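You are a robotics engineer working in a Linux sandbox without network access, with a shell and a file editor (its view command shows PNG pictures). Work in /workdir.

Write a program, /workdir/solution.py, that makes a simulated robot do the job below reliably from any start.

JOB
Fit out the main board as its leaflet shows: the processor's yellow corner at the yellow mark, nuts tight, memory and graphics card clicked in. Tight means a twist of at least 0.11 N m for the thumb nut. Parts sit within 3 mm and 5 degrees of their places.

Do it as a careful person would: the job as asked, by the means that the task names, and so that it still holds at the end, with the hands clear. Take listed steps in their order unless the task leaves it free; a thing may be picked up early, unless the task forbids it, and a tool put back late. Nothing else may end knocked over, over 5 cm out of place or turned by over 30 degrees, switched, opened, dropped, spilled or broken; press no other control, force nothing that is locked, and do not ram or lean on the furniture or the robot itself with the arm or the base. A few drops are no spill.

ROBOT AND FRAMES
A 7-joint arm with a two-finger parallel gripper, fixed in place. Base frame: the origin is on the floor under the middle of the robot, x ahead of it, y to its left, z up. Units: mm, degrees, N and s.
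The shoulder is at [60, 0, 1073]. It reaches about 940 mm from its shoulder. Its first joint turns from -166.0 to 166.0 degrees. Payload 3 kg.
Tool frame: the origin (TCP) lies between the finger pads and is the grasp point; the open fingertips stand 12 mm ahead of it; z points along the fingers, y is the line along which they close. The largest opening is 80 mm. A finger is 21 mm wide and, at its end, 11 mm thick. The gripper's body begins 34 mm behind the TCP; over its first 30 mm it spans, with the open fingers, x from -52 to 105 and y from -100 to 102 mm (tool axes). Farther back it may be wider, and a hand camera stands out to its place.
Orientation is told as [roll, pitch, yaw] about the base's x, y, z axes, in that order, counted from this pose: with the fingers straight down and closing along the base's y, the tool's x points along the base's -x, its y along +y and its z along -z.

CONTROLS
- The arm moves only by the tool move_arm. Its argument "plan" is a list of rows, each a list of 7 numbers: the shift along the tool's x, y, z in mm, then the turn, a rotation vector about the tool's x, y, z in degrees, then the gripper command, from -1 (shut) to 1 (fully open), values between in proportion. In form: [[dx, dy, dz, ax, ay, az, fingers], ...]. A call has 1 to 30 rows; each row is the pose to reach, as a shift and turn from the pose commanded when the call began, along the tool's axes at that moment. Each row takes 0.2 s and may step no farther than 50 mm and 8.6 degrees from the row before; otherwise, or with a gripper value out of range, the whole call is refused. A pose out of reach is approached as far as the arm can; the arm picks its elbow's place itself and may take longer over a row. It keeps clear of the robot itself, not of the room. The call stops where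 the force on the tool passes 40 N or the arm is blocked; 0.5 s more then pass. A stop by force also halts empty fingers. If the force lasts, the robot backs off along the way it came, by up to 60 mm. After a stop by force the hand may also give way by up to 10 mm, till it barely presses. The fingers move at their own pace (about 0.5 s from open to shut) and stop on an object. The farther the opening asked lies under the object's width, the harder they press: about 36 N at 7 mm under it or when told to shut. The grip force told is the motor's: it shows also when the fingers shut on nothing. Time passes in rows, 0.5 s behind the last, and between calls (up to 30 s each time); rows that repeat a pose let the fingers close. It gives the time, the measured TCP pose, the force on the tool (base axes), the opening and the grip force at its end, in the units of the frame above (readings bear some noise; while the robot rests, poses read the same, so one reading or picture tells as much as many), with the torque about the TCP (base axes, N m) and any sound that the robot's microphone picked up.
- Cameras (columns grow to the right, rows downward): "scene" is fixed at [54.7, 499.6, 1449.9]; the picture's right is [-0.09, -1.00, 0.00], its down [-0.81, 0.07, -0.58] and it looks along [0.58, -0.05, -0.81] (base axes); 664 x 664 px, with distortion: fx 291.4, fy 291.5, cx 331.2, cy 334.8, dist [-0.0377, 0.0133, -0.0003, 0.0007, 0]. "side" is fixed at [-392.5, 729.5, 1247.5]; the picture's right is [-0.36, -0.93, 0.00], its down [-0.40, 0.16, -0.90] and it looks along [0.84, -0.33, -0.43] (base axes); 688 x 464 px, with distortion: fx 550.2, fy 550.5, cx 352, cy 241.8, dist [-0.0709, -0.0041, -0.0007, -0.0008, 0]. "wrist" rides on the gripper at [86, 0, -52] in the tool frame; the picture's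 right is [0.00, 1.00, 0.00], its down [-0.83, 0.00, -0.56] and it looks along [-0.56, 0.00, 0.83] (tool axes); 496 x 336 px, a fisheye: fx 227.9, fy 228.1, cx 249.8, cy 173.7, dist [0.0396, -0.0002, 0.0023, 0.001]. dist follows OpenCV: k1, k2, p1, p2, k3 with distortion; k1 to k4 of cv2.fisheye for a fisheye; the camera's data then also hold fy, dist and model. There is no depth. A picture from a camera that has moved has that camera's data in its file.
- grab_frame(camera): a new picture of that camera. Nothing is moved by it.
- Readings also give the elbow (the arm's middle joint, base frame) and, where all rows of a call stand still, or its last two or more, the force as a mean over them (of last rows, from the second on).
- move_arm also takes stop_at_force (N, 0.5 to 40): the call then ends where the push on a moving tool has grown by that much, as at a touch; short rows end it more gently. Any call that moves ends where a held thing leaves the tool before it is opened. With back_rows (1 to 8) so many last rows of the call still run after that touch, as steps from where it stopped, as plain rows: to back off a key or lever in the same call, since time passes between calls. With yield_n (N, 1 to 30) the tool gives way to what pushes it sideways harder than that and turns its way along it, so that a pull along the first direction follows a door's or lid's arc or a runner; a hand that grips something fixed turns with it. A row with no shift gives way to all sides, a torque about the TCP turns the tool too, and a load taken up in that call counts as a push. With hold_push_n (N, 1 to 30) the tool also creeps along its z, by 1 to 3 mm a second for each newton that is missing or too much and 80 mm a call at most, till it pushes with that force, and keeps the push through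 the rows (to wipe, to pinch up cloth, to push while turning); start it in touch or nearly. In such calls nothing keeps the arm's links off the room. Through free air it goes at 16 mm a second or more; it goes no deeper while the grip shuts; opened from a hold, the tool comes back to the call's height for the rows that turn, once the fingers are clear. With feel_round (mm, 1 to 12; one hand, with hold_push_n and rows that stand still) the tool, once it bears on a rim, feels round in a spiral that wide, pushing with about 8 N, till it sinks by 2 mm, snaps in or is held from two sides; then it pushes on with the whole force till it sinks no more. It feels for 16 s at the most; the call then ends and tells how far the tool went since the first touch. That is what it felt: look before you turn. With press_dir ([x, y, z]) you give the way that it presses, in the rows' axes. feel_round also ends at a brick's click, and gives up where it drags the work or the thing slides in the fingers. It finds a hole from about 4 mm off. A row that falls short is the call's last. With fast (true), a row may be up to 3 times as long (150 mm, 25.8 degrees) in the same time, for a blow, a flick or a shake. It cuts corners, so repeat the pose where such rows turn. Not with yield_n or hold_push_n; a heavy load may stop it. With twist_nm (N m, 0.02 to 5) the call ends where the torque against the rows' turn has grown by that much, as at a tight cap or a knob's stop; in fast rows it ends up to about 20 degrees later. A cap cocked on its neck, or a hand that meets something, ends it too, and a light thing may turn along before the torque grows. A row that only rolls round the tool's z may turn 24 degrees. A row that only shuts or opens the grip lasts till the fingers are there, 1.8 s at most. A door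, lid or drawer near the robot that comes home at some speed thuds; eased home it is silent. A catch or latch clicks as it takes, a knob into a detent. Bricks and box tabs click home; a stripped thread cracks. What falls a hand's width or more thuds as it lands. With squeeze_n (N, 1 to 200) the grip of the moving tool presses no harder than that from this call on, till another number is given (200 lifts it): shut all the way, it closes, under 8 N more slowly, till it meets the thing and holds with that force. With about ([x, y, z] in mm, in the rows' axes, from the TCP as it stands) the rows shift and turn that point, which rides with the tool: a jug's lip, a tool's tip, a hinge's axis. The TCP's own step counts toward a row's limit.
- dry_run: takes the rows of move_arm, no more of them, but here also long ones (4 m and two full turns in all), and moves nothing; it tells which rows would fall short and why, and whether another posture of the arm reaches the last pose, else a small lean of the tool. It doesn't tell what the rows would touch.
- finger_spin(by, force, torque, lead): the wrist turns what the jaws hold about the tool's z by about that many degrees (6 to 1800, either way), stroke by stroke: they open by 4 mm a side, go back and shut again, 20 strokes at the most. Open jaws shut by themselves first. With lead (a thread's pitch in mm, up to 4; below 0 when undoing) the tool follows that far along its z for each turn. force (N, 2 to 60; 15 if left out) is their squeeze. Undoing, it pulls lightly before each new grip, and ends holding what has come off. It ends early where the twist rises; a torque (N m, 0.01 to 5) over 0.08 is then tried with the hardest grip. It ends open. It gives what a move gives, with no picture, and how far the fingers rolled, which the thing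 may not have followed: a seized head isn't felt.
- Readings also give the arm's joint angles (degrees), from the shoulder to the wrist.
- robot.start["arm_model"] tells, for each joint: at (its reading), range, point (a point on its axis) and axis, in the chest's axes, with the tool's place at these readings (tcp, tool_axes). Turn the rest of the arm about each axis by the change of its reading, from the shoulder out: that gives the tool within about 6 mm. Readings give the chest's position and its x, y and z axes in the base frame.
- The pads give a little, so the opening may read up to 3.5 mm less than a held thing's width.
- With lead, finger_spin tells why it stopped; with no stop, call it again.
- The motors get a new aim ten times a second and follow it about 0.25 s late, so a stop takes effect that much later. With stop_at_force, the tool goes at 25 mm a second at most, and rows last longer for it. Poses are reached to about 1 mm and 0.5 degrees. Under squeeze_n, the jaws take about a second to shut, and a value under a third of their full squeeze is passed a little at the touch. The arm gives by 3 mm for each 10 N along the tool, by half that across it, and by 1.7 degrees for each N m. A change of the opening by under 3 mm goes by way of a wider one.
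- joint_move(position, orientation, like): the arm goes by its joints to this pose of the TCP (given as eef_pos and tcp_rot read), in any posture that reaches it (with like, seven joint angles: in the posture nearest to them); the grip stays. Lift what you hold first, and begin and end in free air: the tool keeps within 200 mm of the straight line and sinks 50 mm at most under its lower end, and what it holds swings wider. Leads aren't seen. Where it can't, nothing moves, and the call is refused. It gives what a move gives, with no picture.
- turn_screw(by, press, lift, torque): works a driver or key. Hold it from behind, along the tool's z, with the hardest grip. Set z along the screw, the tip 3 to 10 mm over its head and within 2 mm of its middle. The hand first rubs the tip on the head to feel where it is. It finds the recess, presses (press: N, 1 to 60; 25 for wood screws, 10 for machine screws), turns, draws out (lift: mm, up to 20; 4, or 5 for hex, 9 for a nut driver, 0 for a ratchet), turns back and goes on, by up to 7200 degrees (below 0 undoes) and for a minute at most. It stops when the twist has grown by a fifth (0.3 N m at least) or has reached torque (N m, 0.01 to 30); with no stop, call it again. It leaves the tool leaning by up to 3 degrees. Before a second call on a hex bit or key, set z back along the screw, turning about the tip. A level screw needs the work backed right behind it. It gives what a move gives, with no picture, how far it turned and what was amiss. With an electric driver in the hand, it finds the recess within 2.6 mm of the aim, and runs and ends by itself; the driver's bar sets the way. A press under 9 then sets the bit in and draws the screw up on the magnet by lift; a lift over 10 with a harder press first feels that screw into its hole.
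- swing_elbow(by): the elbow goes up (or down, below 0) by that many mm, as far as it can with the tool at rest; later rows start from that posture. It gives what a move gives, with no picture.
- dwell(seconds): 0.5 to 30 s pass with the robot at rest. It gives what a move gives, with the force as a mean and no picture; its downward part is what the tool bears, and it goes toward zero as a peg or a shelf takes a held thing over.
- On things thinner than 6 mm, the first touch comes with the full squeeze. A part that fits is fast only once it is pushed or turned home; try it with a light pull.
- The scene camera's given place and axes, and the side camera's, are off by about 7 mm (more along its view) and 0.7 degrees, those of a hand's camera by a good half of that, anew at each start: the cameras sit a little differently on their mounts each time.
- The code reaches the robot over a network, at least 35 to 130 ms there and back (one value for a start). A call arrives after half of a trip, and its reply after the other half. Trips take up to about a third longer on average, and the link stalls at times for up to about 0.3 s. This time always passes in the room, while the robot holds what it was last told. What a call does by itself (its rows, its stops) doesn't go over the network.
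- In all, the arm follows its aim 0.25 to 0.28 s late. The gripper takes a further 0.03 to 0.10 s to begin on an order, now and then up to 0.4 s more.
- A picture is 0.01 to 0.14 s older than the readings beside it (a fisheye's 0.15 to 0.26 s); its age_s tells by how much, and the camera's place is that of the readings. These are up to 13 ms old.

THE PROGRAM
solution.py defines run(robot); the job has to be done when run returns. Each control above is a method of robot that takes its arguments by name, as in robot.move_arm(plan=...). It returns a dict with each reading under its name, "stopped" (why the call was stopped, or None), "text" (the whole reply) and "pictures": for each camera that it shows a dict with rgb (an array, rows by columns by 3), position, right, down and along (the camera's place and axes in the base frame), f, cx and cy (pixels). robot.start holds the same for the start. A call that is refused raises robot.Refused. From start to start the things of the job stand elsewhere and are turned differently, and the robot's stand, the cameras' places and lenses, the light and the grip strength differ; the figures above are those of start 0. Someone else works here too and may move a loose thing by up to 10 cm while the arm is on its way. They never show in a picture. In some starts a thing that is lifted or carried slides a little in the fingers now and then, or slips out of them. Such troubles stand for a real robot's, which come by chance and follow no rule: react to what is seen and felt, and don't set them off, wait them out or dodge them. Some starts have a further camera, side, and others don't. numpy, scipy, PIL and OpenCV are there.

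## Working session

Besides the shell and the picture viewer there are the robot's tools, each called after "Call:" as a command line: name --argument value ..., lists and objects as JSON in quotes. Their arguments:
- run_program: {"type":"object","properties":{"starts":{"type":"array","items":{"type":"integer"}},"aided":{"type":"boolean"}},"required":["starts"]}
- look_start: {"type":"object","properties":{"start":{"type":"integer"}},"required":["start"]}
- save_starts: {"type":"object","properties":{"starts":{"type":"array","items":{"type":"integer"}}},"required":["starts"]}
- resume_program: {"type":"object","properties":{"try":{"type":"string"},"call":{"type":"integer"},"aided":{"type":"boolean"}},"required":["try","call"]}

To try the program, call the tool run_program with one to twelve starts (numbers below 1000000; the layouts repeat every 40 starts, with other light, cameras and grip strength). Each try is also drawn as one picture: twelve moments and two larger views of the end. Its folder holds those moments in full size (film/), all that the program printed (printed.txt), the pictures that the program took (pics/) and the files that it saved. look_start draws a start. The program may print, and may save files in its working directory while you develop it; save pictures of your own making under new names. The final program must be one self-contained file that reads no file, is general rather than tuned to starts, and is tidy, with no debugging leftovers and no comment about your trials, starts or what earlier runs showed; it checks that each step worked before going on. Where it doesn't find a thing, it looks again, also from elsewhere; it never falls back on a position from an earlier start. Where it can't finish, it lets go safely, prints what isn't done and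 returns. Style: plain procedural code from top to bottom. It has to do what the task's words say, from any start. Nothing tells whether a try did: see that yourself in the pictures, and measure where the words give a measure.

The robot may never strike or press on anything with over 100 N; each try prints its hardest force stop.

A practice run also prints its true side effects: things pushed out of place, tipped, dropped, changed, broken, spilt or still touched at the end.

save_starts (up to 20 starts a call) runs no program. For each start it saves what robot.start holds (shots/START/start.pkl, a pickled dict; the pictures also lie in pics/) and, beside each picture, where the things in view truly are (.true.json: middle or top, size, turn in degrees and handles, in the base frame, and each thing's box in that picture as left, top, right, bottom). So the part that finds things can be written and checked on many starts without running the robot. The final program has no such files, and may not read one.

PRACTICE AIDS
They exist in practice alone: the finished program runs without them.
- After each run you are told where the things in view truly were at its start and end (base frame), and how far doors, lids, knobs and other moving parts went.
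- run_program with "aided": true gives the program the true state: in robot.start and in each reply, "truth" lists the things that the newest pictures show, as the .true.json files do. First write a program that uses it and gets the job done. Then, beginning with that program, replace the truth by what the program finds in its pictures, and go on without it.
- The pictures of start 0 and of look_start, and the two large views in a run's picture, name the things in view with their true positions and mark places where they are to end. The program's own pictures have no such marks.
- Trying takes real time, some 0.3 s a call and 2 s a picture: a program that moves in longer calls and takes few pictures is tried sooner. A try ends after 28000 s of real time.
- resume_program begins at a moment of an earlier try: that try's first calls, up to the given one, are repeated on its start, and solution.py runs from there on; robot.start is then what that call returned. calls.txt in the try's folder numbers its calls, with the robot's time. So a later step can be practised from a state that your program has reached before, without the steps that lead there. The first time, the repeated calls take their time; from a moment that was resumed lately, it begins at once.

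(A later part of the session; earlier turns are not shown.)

Call:
run_program --starts '[438,439,440,441,442,443,444,445,446,447,448,449]' --aided false

```text
start 438: the program ran to its end; ended at 2107 s after 544 calls; force stops 1, the hardest at 40 N; side effects: none; picture: runs/041_start438/film.png
truly, at the start (base frame, mm): main board middle [457.0, 367.0, 765.0], turned -127.0 degrees; processor middle [248.0, 506.0, 760.0], turned -48.0 degrees; water block middle [369.0, 617.0, 764.0], turned -107.0 degrees; thumb nut middle [93.0, 661.0, 753.0], turned 164.0 degrees; thumb nut middle [159.0, 593.0, 762.0], turned -48.0 degrees; thumb nut middle [124.0, 562.0, 748.0], turned -47.0 degrees; thumb nut middle [207.0, 539.0, 762.0], turned -48.0 degrees; memory stick middle [228.0, 701.0, 769.0], turned -48.0 degrees; memory stick middle [261.0, 664.0, 769.0], turned -48.0 degrees; graphics card middle [483.0, 762.0, 758.0], turned -56.0 degrees; parts holder middle [297.0, 631.0, 759.0], turned -48.0 degrees; keycap middle [591.0, 163.0, 746.0], turned -50.0 degrees; keycap middle [630.0, 202.0, 746.0], turned -39.0 degrees; keycap middle [669.0, 240.0, 746.0], turned -50.0 degrees; keycap middle [708.0, 279.0, 746.0], turned -39.0 degrees; keycap middle [628.0, 126.0, 746.0], turned -42.0 degrees
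truly, at the end (base frame, mm): main board middle [456.0, 367.0, 765.0], turned -127.0 degrees; processor middle [437.0, 381.0, 773.0], turned -127.0 degrees; water block middle [438.0, 381.0, 787.0], turned -127.0 degrees; thumb nut middle [492.0, 389.0, 794.0], turned 1.0 degrees; thumb nut middle [429.0, 436.0, 794.0], turned -112.0 degrees; thumb nut middle [382.0, 373.0, 794.0], turned 74.0 degrees; thumb nut middle [445.0, 327.0, 794.0], turned -102.0 degrees; memory stick middle [396.0, 326.0, 790.0], turned -127.0 degrees; memory stick middle [479.0, 436.0, 790.0], turned -127.0 degrees; graphics card middle [514.0, 310.0, 826.0], turned -127.0 degrees; parts holder middle [296.0, 632.0, 759.0], turned -49.0 degrees; keycap middle [708.0, 279.0, 746.0], turned -39.0 degrees; keycap middle [667.0, 165.0, 746.0], turned -45.0 degrees; keycap middle [628.0, 126.0, 746.0], turned -42.0 degrees; keycap middle [706.0, 204.0, 746.0], turned -42.0 degrees
All parts are fitted.

start 439: the program ran to its end; ended at 1445 s after 381 calls; force stops 0; side effects: none; picture: runs/041_start439/film.png
truly, at the start (base frame, mm): main board middle [612.0, 373.0, 765.0], turned 122.0 degrees; processor middle [334.0, 419.0, 760.0], turned -45.0 degrees; water block middle [436.0, 486.0, 764.0], turned -50.0 degrees; thumb nut middle [228.0, 627.0, 753.0], turned -131.0 degrees; thumb nut middle [228.0, 527.0, 762.0], turned -13.0 degrees; thumb nut middle [211.0, 468.0, 753.0], turned -166.0 degrees; thumb nut middle [305.0, 501.0, 762.0], turned -129.0 degrees; memory stick middle [304.0, 613.0, 769.0], turned -45.0 degrees; memory stick middle [339.0, 577.0, 769.0], turned -45.0 degrees; graphics card middle [459.0, 631.0, 805.0], turned -45.0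 degrees; keycap middle [662.0, 92.0, 746.0], turned -50.0 degrees; keycap middle [699.0, 55.0, 746.0], turned -42.0 degrees; keycap middle [701.0, 131.0, 746.0], turned -39.0 degrees; keycap middle [738.0, 94.0, 746.0], turned -45.0 degrees; keycap middle [740.0, 170.0, 746.0], turned -50.0 degrees; keycap middle [776.0, 133.0, 746.0], turned -42.0 degrees
truly, at the end (base frame, mm): main board middle [610.0, 373.0, 765.0], turned 122.0 degrees; processor middle [630.0, 386.0, 773.0], turned 122.0 degrees; water block middle [631.0, 386.0, 787.0], turned -58.0 degrees; thumb nut middle [642.0, 440.0, 794.0], turned 109.0 degrees; thumb nut middle [577.0, 398.0, 794.0], turned 175.0 degrees; thumb nut middle [618.0, 332.0, 794.0], turned -178.0 degrees; thumb nut middle [684.0, 374.0, 794.0], turned 116.0 degrees; memory stick middle [593.0, 444.0, 790.0], turned 122.0 degrees; memory stick middle [667.0, 328.0, 790.0], turned 122.0 degrees; graphics card middle [536.0, 339.0, 826.0], turned 122.0 degrees; keycap middle [662.0, 92.0, 746.0], turned -50.0 degrees; keycap middle [699.0, 55.0, 746.0], turned -42.0 degrees; keycap middle [701.0, 131.0, 746.0], turned -39.0 degrees; keycap middle [738.0, 94.0, 746.0], turned -45.0 degrees; keycap middle [740.0, 170.0, 746.0], turned -50.0 degrees; keycap middle [776.0, 133.0, 746.0], turned -42.0 degrees
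All parts are fitted.

start 440: the program ran to its end; ended at 1638 s after 474 calls; force stops 0; side effects: none; picture: runs/041_start440/film.png
truly, at the start (base frame, mm): main board middle [537.0, 375.0, 765.0], turned 55.0 degrees; processor middle [334.0, 490.0, 760.0], turned -45.0 degrees; water block middle [438.0, 598.0, 766.0], turned 124.0 degrees; thumb nut middle [249.0, 601.0, 762.0], turned -124.0 degrees; thumb nut middle [129.0, 627.0, 753.0], turned -144.0 degrees; thumb nut middle [226.0, 521.0, 753.0], turned -116.0 degrees; thumb nut middle [247.0, 476.0, 753.0], turned -78.0 degrees; memory stick middle [304.0, 684.0, 769.0], turned -45.0 degrees; memory stick middle [339.0, 648.0, 769.0], turned -45.0 degrees; graphics card middle [459.0, 701.0, 805.0], turned -45.0 degrees
truly, at the end (base frame, mm): main board middle [534.0, 375.0, 765.0], turned 55.0 degrees; processor middle [554.0, 361.0, 773.0], turned 55.0 degrees; water block middle [554.0, 361.0, 787.0], turned -125.0 degrees; thumb nut middle [499.0, 351.0, 794.0], turned 121.0 degrees; thumb nut middle [608.0, 371.0, 794.0], turned 105.0 degrees; thumb nut middle [544.0, 415.0, 794.0], turned -106.0 degrees; thumb nut middle [563.0, 307.0, 794.0], turned -130.0 degrees; memory stick middle [593.0, 418.0, 790.0], turned 55.0 degrees; memory stick middle [514.0, 305.0, 790.0], turned 55.0 degrees; graphics card middle [474.0, 430.0, 826.0], turned 55.0 degrees
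All parts are fitted.

start 441: the program ran to its end; ended at 1637 s after 476 calls; force stops 0; side effects: none; picture: runs/041_start441/film.png
truly, at the start (base frame, mm): main board middle [525.0, 299.0, 765.0], turned -58.0 degrees; processor middle [306.0, 414.0, 760.0], turned -46.0 degrees; water block middle [383.0, 448.0, 762.0], turned 44.0 degrees; thumb nut middle [55.0, 562.0, 753.0], turned 110.0 degrees; thumb nut middle [92.0, 538.0, 753.0], turned -68.0 degrees; thumb nut middle [238.0, 374.0, 753.0], turned -33.0 degrees; thumb nut middle [212.0, 401.0, 753.0], turned 25.0 degrees; memory stick middle [281.0, 607.0, 769.0], turned -46.0 degrees; memory stick middle [315.0, 572.0, 769.0], turned -46.0 degrees; graphics card middle [362.0, 563.0, 789.0], turned 47.0 degrees; parts holder middle [352.0, 540.0, 759.0], turned -46.0 degrees
truly, at the end (base frame, mm): main board middle [524.0, 298.0, 765.0], turned -58.0 degrees; processor middle [504.0, 285.0, 773.0], turned -57.0 degrees; water block middle [504.0, 286.0, 787.0], turned -57.0 degrees; thumb nut middle [492.0, 232.0, 794.0], turned -3.0 degrees; thumb nut middle [516.0, 339.0, 794.0], turned 176.0 degrees; thumb nut middle [450.0, 298.0, 794.0], turned -142.0 degrees; thumb nut middle [558.0, 274.0, 794.0], turned 86.0 degrees; memory stick middle [541.0, 227.0, 790.0], turned -57.0 degrees; memory stick middle [467.0, 344.0, 790.0], turned -58.0 degrees; graphics card middle [598.0, 333.0, 826.0], turned -57.0 degrees; parts holder middle [352.0, 540.0, 759.0], turned -46.0 degrees
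All parts are fitted.

start 442: the program ran to its end; ended at 1740 s after 527 calls; force stops 0; side effects: none; picture: runs/041_start442/film.png
truly, at the start (base frame, mm): main board middle [664.0, 430.0, 765.0], turned 144.0 degrees; processor middle [449.0, 531.0, 760.0], turned -46.0 degrees; water block middle [525.0, 624.0, 767.0], turned -46.0 degrees; thumb nut middle [379.0, 639.0, 762.0], turned 49.0 degrees; thumb nut middle [264.0, 662.0, 753.0], turned 49.0 degrees; thumb nut middle [428.0, 615.0, 762.0], turned -71.0 degrees; thumb nut middle [362.0, 509.0, 753.0], turned -120.0 degrees; memory stick middle [423.0, 725.0, 769.0], turned -46.0 degrees; memory stick middle [457.0, 688.0, 769.0], turned -46.0 degrees; graphics card middle [579.0, 739.0, 805.0], turned -46.0 degrees; parts holder middle [494.0, 657.0, 759.0], turned -46.0 degrees
truly, at the end (base frame, mm): main board middle [636.0, 412.0, 765.0], turned 148.0 degrees; processor middle [649.0, 433.0, 773.0], turned 148.0 degrees; water block middle [649.0, 432.0, 787.0], turned -32.0 degrees; thumb nut middle [595.0, 420.0, 794.0], turned -5.0 degrees; thumb nut middle [637.0, 487.0, 794.0], turned -34.0 degrees; thumb nut middle [703.0, 445.0, 794.0], turned -137.0 degrees; thumb nut middle [661.0, 379.0, 794.0], turned -124.0 degrees; memory stick middle [708.0, 396.0, 790.0], turned 148.0 degrees; memory stick middle [591.0, 469.0, 790.0], turned 148.0 degrees; graphics card middle [584.0, 350.0, 826.0], turned 148.0 degrees; parts holder middle [495.0, 658.0, 759.0], turned -49.0 degrees
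All parts are fitted.

start 443: the program ran to its end; ended at 1405 s after 398 calls; force stops 0; side effects: none; picture: runs/041_start443/film.png
truly, at the start (base frame, mm): main board middle [525.0, 453.0, 765.0], turned 113.0 degrees; processor middle [228.0, 525.0, 760.0], turned -45.0 degrees; water block middle [322.0, 605.0, 766.0], turned -87.0 degrees; thumb nut middle [164.0, 779.0, 753.0], turned -48.0 degrees; thumb nut middle [76.0, 667.0, 753.0], turned -36.0 degrees; thumb nut middle [150.0, 549.0, 762.0], turned -167.0 degrees; thumb nut middle [186.0, 556.0, 762.0], turned -45.0 degrees; memory stick middle [198.0, 719.0, 769.0], turned -45.0 degrees; memory stick middle [233.0, 684.0, 769.0], turned -45.0 degrees; graphics card middle [353.0, 737.0, 805.0], turned -45.0 degrees; keycap middle [556.0, 198.0, 746.0], turned -50.0 degrees; keycap middle [595.0, 237.0, 746.0], turned -39.0 degrees; keycap middle [634.0, 276.0, 746.0], turned -50.0 degrees; keycap middle [593.0, 161.0, 746.0], turned -42.0 degrees; keycap middle [672.0, 315.0, 746.0], turned -39.0 degrees; keycap middle [631.0, 200.0, 746.0], turned -45.0 degrees
truly, at the end (base frame, mm): main board middle [524.0, 453.0, 765.0], turned 114.0 degrees; processor middle [546.0, 462.0, 773.0], turned 114.0 degrees; water block middle [545.0, 462.0, 787.0], turned -66.0 degrees; thumb nut middle [526.0, 411.0, 794.0], turned -118.0 degrees; thumb nut middle [494.0, 482.0, 794.0], turned -58.0 degrees; thumb nut middle [566.0, 514.0, 794.0], turned 116.0 degrees; thumb nut middle [597.0, 442.0, 794.0], turned -130.0 degrees; memory stick middle [518.0, 526.0, 790.0], turned 114.0 degrees; memory stick middle [573.0, 399.0, 790.0], turned 114.0 degrees; graphics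 card middle [446.0, 430.0, 826.0], turned 114.0 degrees; keycap middle [556.0, 198.0, 746.0], turned -50.0 degrees; keycap middle [595.0, 237.0, 746.0], turned -39.0 degrees; keycap middle [634.0, 276.0, 746.0], turned -50.0 degrees; keycap middle [593.0, 161.0, 746.0], turned -42.0 degrees; keycap middle [672.0, 315.0, 746.0], turned -39.0 degrees; keycap middle [631.0, 200.0, 746.0], turned -45.0 degrees
All parts are fitted.

start 444: the program ran to its end; ended at 1593 s after 436 calls; force stops 0; side effects: none; picture: runs/041_start444/film.png
truly, at the start (base frame, mm): main board middle [629.0, 423.0, 765.0], turned 6.0 degrees; processor middle [341.0, 491.0, 760.0], turned -48.0 degrees; water block middle [453.0, 588.0, 766.0], turned 143.0 degrees; thumb nut middle [172.0, 535.0, 753.0], turned 28.0 degrees; thumb nut middle [220.0, 616.0, 762.0], turned -131.0 degrees; thumb nut middle [329.0, 571.0, 762.0], turned 178.0 degrees; thumb nut middle [264.0, 464.0, 753.0], turned -165.0 degrees; memory stick middle [321.0, 685.0, 769.0], turned -48.0 degrees; memory stick middle [354.0, 648.0, 769.0], turned -48.0 degrees; graphics card middle [477.0, 695.0, 805.0], turned -48.0 degrees; keycap middle [662.0, 163.0, 746.0], turned -50.0 degrees; keycap middle [699.0, 126.0, 746.0], turned -42.0 degrees; keycap middle [701.0, 202.0, 746.0], turned -39.0 degrees; keycap middle [738.0, 165.0, 746.0], turned -45.0 degrees; keycap middle [740.0, 240.0, 746.0], turned -50.0 degrees; keycap middle [776.0, 204.0, 746.0], turned -42.0 degrees
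truly, at the end (base frame, mm): main board middle [625.0, 422.0, 765.0], turned 6.0 degrees; processor middle [628.0, 398.0, 773.0], turned 5.0 degrees; water block middle [628.0, 398.0, 787.0], turned -174.0 degrees; thumb nut middle [585.0, 433.0, 794.0], turned 13.0 degrees; thumb nut middle [670.0, 363.0, 794.0], turned 83.0 degrees; thumb nut middle [663.0, 441.0, 794.0], turned 114.0 degrees; thumb nut middle [593.0, 355.0, 794.0], turned 128.0 degrees; memory stick middle [697.0, 405.0, 790.0], turned 6.0 degrees; memory stick middle [559.0, 391.0, 790.0], turned 6.0 degrees; graphics card middle [628.0, 503.0, 826.0], turned 5.0 degrees; keycap middle [662.0, 163.0, 746.0], turned -50.0 degrees; keycap middle [699.0, 126.0, 746.0], turned -42.0 degrees; keycap middle [701.0, 202.0, 746.0], turned -39.0 degrees; keycap middle [738.0, 165.0, 746.0], turned -45.0 degrees; keycap middle [740.0, 240.0, 746.0], turned -50.0 degrees; keycap middle [776.0, 204.0, 746.0], turned -42.0 degrees
All parts are fitted.

start 445: the program ran to its end; ended at 2984 s after 636 calls; force stops 0; side effects: none; picture: runs/041_start445/film.png
truly, at the start (base frame, mm): main board middle [580.0, 494.0, 765.0], turned 53.0 degrees; processor middle [293.0, 569.0, 760.0], turned -45.0 degrees; water block middle [405.0, 617.0, 762.0], turned 150.0 degrees; thumb nut middle [148.0, 677.0, 762.0], turned 105.0 degrees; thumb nut middle [183.0, 774.0, 753.0], turned -31.0 degrees; thumb nut middle [292.0, 641.0, 762.0], turned -23.0 degrees; thumb nut middle [218.0, 594.0, 762.0], turned 140.0 degrees; memory stick middle [262.0, 763.0, 769.0], turned -45.0 degrees; memory stick middle [297.0, 728.0, 769.0], turned -45.0 degrees; graphics card middle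 [418.0, 780.0, 805.0], turned -45.0 degrees
truly, at the end (base frame, mm): main board middle [567.0, 480.0, 765.0], turned 51.0 degrees; processor middle [585.0, 465.0, 773.0], turned 51.0 degrees; water block middle [585.0, 465.0, 787.0], turned 51.0 degrees; thumb nut middle [579.0, 519.0, 794.0], turned 102.0 degrees; thumb nut middle [640.0, 471.0, 794.0], turned 179.0 degrees; thumb nut middle [531.0, 459.0, 794.0], turned -132.0 degrees; thumb nut middle [591.0, 410.0, 794.0], turned 129.0 degrees; memory stick middle [542.0, 411.0, 790.0], turned 51.0 degrees; memory stick middle [629.0, 518.0, 790.0], turned 51.0 degrees; graphics card middle [442.0, 571.0, 771.0], turned 50.0 degrees
Fitting stopped: no graphics card was found.
Not fitted: graphics card.

start 446: the program ran to its end; ended at 2658 s after 522 calls; force stops 0; side effects: none; picture: runs/041_start446/film.png
truly, at the start (base frame, mm): main board middle [627.0, 443.0, 765.0], turned 43.0 degrees; processor middle [280.0, 549.0, 760.0], turned -49.0 degrees; water block middle [433.0, 573.0, 758.0], turned 141.0 degrees; thumb nut middle [185.0, 624.0, 762.0], turned 128.0 degrees; thumb nut middle [195.0, 527.0, 753.0], turned -157.0 degrees; thumb nut middle [260.0, 629.0, 762.0], turned -141.0 degrees; thumb nut middle [304.0, 649.0, 762.0], turned 160.0 degrees; memory stick middle [265.0, 744.0, 769.0], turned -49.0 degrees; memory stick middle [297.0, 706.0, 769.0], turned -49.0 degrees; graphics card middle [421.0, 750.0, 805.0], turned -49.0 degrees; keycap middle [626.0, 198.0, 746.0], turned -50.0 degrees
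truly, at the end (base frame, mm): main board middle [612.0, 430.0, 765.0], turned 42.0 degrees; processor middle [629.0, 412.0, 773.0], turned 42.0 degrees; water block middle [628.0, 412.0, 787.0], turned 42.0 degrees; thumb nut middle [573.0, 415.0, 794.0], turned 27.0 degrees; thumb nut middle [625.0, 357.0, 794.0], turned 116.0 degrees; thumb nut middle [683.0, 409.0, 794.0], turned 63.0 degrees; thumb nut middle [631.0, 467.0, 794.0], turned 82.0 degrees; memory stick middle [680.0, 458.0, 790.0], turned 42.0 degrees; memory stick middle [577.0, 366.0, 790.0], turned 42.0 degrees; graphics card middle [522.0, 538.0, 779.0], turned 42.0 degrees; keycap middle [626.0, 198.0, 746.0], turned -50.0 degrees
Fitting stopped: no graphics card was found.
Not fitted: graphics card.

start 447: the program ran to its end; ended at 1359 s after 336 calls; force stops 0; side effects: none; picture: runs/041_start447/film.png
truly, at the start (base frame, mm): main board middle [666.0, 351.0, 765.0], turned -72.0 degrees; processor middle [417.0, 462.0, 760.0], turned -41.0 degrees; water block middle [525.0, 535.0, 762.0], turned 136.0 degrees; thumb nut middle [215.0, 570.0, 753.0], turned -94.0 degrees; thumb nut middle [242.0, 646.0, 753.0], turned -27.0 degrees; thumb nut middle [328.0, 540.0, 762.0], turned -176.0 degrees; thumb nut middle [379.0, 531.0, 762.0], turned -119.0 degrees; memory stick middle [374.0, 653.0, 769.0], turned -41.0 degrees; memory stick middle [411.0, 620.0, 769.0], turned -41.0 degrees; graphics card middle [528.0, 681.0, 805.0], turned -41.0 degrees
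truly, at the end (base frame, mm): main board middle [665.0, 351.0, 765.0], turned -72.0 degrees; processor middle [642.0, 343.0, 773.0], turned -72.0 degrees; water block middle [642.0, 344.0, 787.0], turned 108.0 degrees; thumb nut middle [617.0, 294.0, 794.0], turned 140.0 degrees; thumb nut middle [667.0, 392.0, 794.0], turned -160.0 degrees; thumb nut middle [691.0, 318.0, 794.0], turned -27.0 degrees; thumb nut middle [593.0, 368.0, 794.0], turned 112.0 degrees; memory stick middle [663.0, 277.0, 790.0], turned -72.0 degrees; memory stick middle [620.0, 409.0, 790.0], turned -72.0 degrees; graphics card middle [745.0, 365.0, 826.0], turned -72.0 degrees
All parts are fitted.

start 448: the program ran to its end; ended at 1764 s after 451 calls; force stops 0; side effects: none; picture: runs/041_start448/film.png
truly, at the start (base frame, mm): main board middle [734.0, -28.0, 765.0], turned 91.0 degrees; processor middle [613.0, 189.0, 760.0], turned -92.0 degrees; water block middle [733.0, 199.0, 767.0], turned -92.0 degrees; thumb nut middle [708.0, 412.0, 753.0], turned -90.0 degrees; thumb nut middle [590.0, 293.0, 762.0], turned 167.0 degrees; thumb nut middle [610.0, 251.0, 762.0], turned 134.0 degrees; thumb nut middle [663.0, 261.0, 762.0], turned -54.0 degrees; memory stick middle [734.0, 343.0, 769.0], turned -92.0 degrees; memory stick middle [732.0, 293.0, 769.0], turned -92.0 degrees; graphics card middle [853.0, 241.0, 805.0], turned -92.0 degrees; parts holder middle [735.0, 244.0, 759.0], turned -92.0 degrees
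truly, at the end (base frame, mm): main board middle [734.0, -28.0, 765.0], turned 91.0 degrees; processor middle [757.0, -27.0, 773.0], turned 91.0 degrees; water block middle [758.0, -27.0, 787.0], turned -89.0 degrees; thumb nut middle [719.0, -67.0, 794.0], turned 177.0 degrees; thumb nut middle [796.0, 12.0, 794.0], turned 151.0 degrees; thumb nut middle [718.0, 11.0, 794.0], turned 37.0 degrees; thumb nut middle [797.0, -66.0, 794.0], turned -161.0 degrees; memory stick middle [756.0, 42.0, 790.0], turned 91.0 degrees; memory stick middle [759.0, -96.0, 790.0], turned 91.0 degrees; graphics card middle [653.0, -19.0, 826.0], turned 91.0 degrees; parts holder middle [735.0, 246.0, 759.0], turned -92.0 degrees
All parts are fitted.

start 449: the program ran to its end; ended at 1363 s after 377 calls; force stops 0; side effects: none; picture: runs/041_start449/film.png
truly, at the start (base frame, mm): main board middle [511.0, 386.0, 765.0], turned -67.0 degrees; processor middle [220.0, 485.0, 760.0], turned -46.0 degrees; water block middle [338.0, 563.0, 764.0], turned -57.0 degrees; thumb nut middle [88.0, 566.0, 762.0], turned -154.0 degrees; thumb nut middle [46.0, 589.0, 753.0], turned -176.0 degrees; thumb nut middle [139.0, 553.0, 762.0], turned 115.0 degrees; thumb nut middle [178.0, 517.0, 762.0], turned -46.0 degrees; memory stick middle [193.0, 679.0, 769.0], turned -46.0 degrees; memory stick middle [227.0, 643.0, 769.0], turned -46.0 degrees; graphics card middle [348.0, 694.0, 805.0], turned -46.0 degrees; parts holder middle [265.0, 612.0, 759.0], turned -46.0 degrees; keycap middle [595.0, 166.0, 746.0], turned -39.0 degrees; keycap middle [634.0, 205.0, 746.0], turned -50.0 degrees; keycap middle [556.0, 127.0, 746.0], turned -50.0 degrees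; keycap middle [672.0, 244.0, 746.0], turned -39.0 degrees; leaflet middle [607.0, 714.0, 873.0], turned -40.0 degrees
truly, at the end (base frame, mm): main board middle [509.0, 385.0, 765.0], turned -67.0 degrees; processor middle [487.0, 376.0, 773.0], turned -67.0 degrees; water block middle [487.0, 376.0, 787.0], turned -67.0 degrees; thumb nut middle [466.0, 325.0, 794.0], turned 114.0 degrees; thumb nut middle [538.0, 355.0, 794.0], turned -7.0 degrees; thumb nut middle [436.0, 397.0, 794.0], turned 76.0 degrees; thumb nut middle [508.0, 427.0, 794.0], turned -102.0 degrees; memory stick middle [513.0, 312.0, 790.0], turned -67.0 degrees; memory stick middle [460.0, 440.0, 790.0], turned -67.0 degrees; graphics card middle [587.0, 406.0, 826.0], turned -67.0 degrees; parts holder middle [264.0, 611.0, 759.0], turned -46.0 degrees; keycap middle [595.0, 166.0, 746.0], turned -39.0 degrees; keycap middle [634.0, 205.0, 746.0], turned -50.0 degrees; keycap middle [556.0, 127.0, 746.0], turned -50.0 degrees; keycap middle [672.0, 244.0, 746.0], turned -39.0 degrees; leaflet middle [607.0, 714.0, 873.0], turned -40.0 degrees
All parts are fitted.
```

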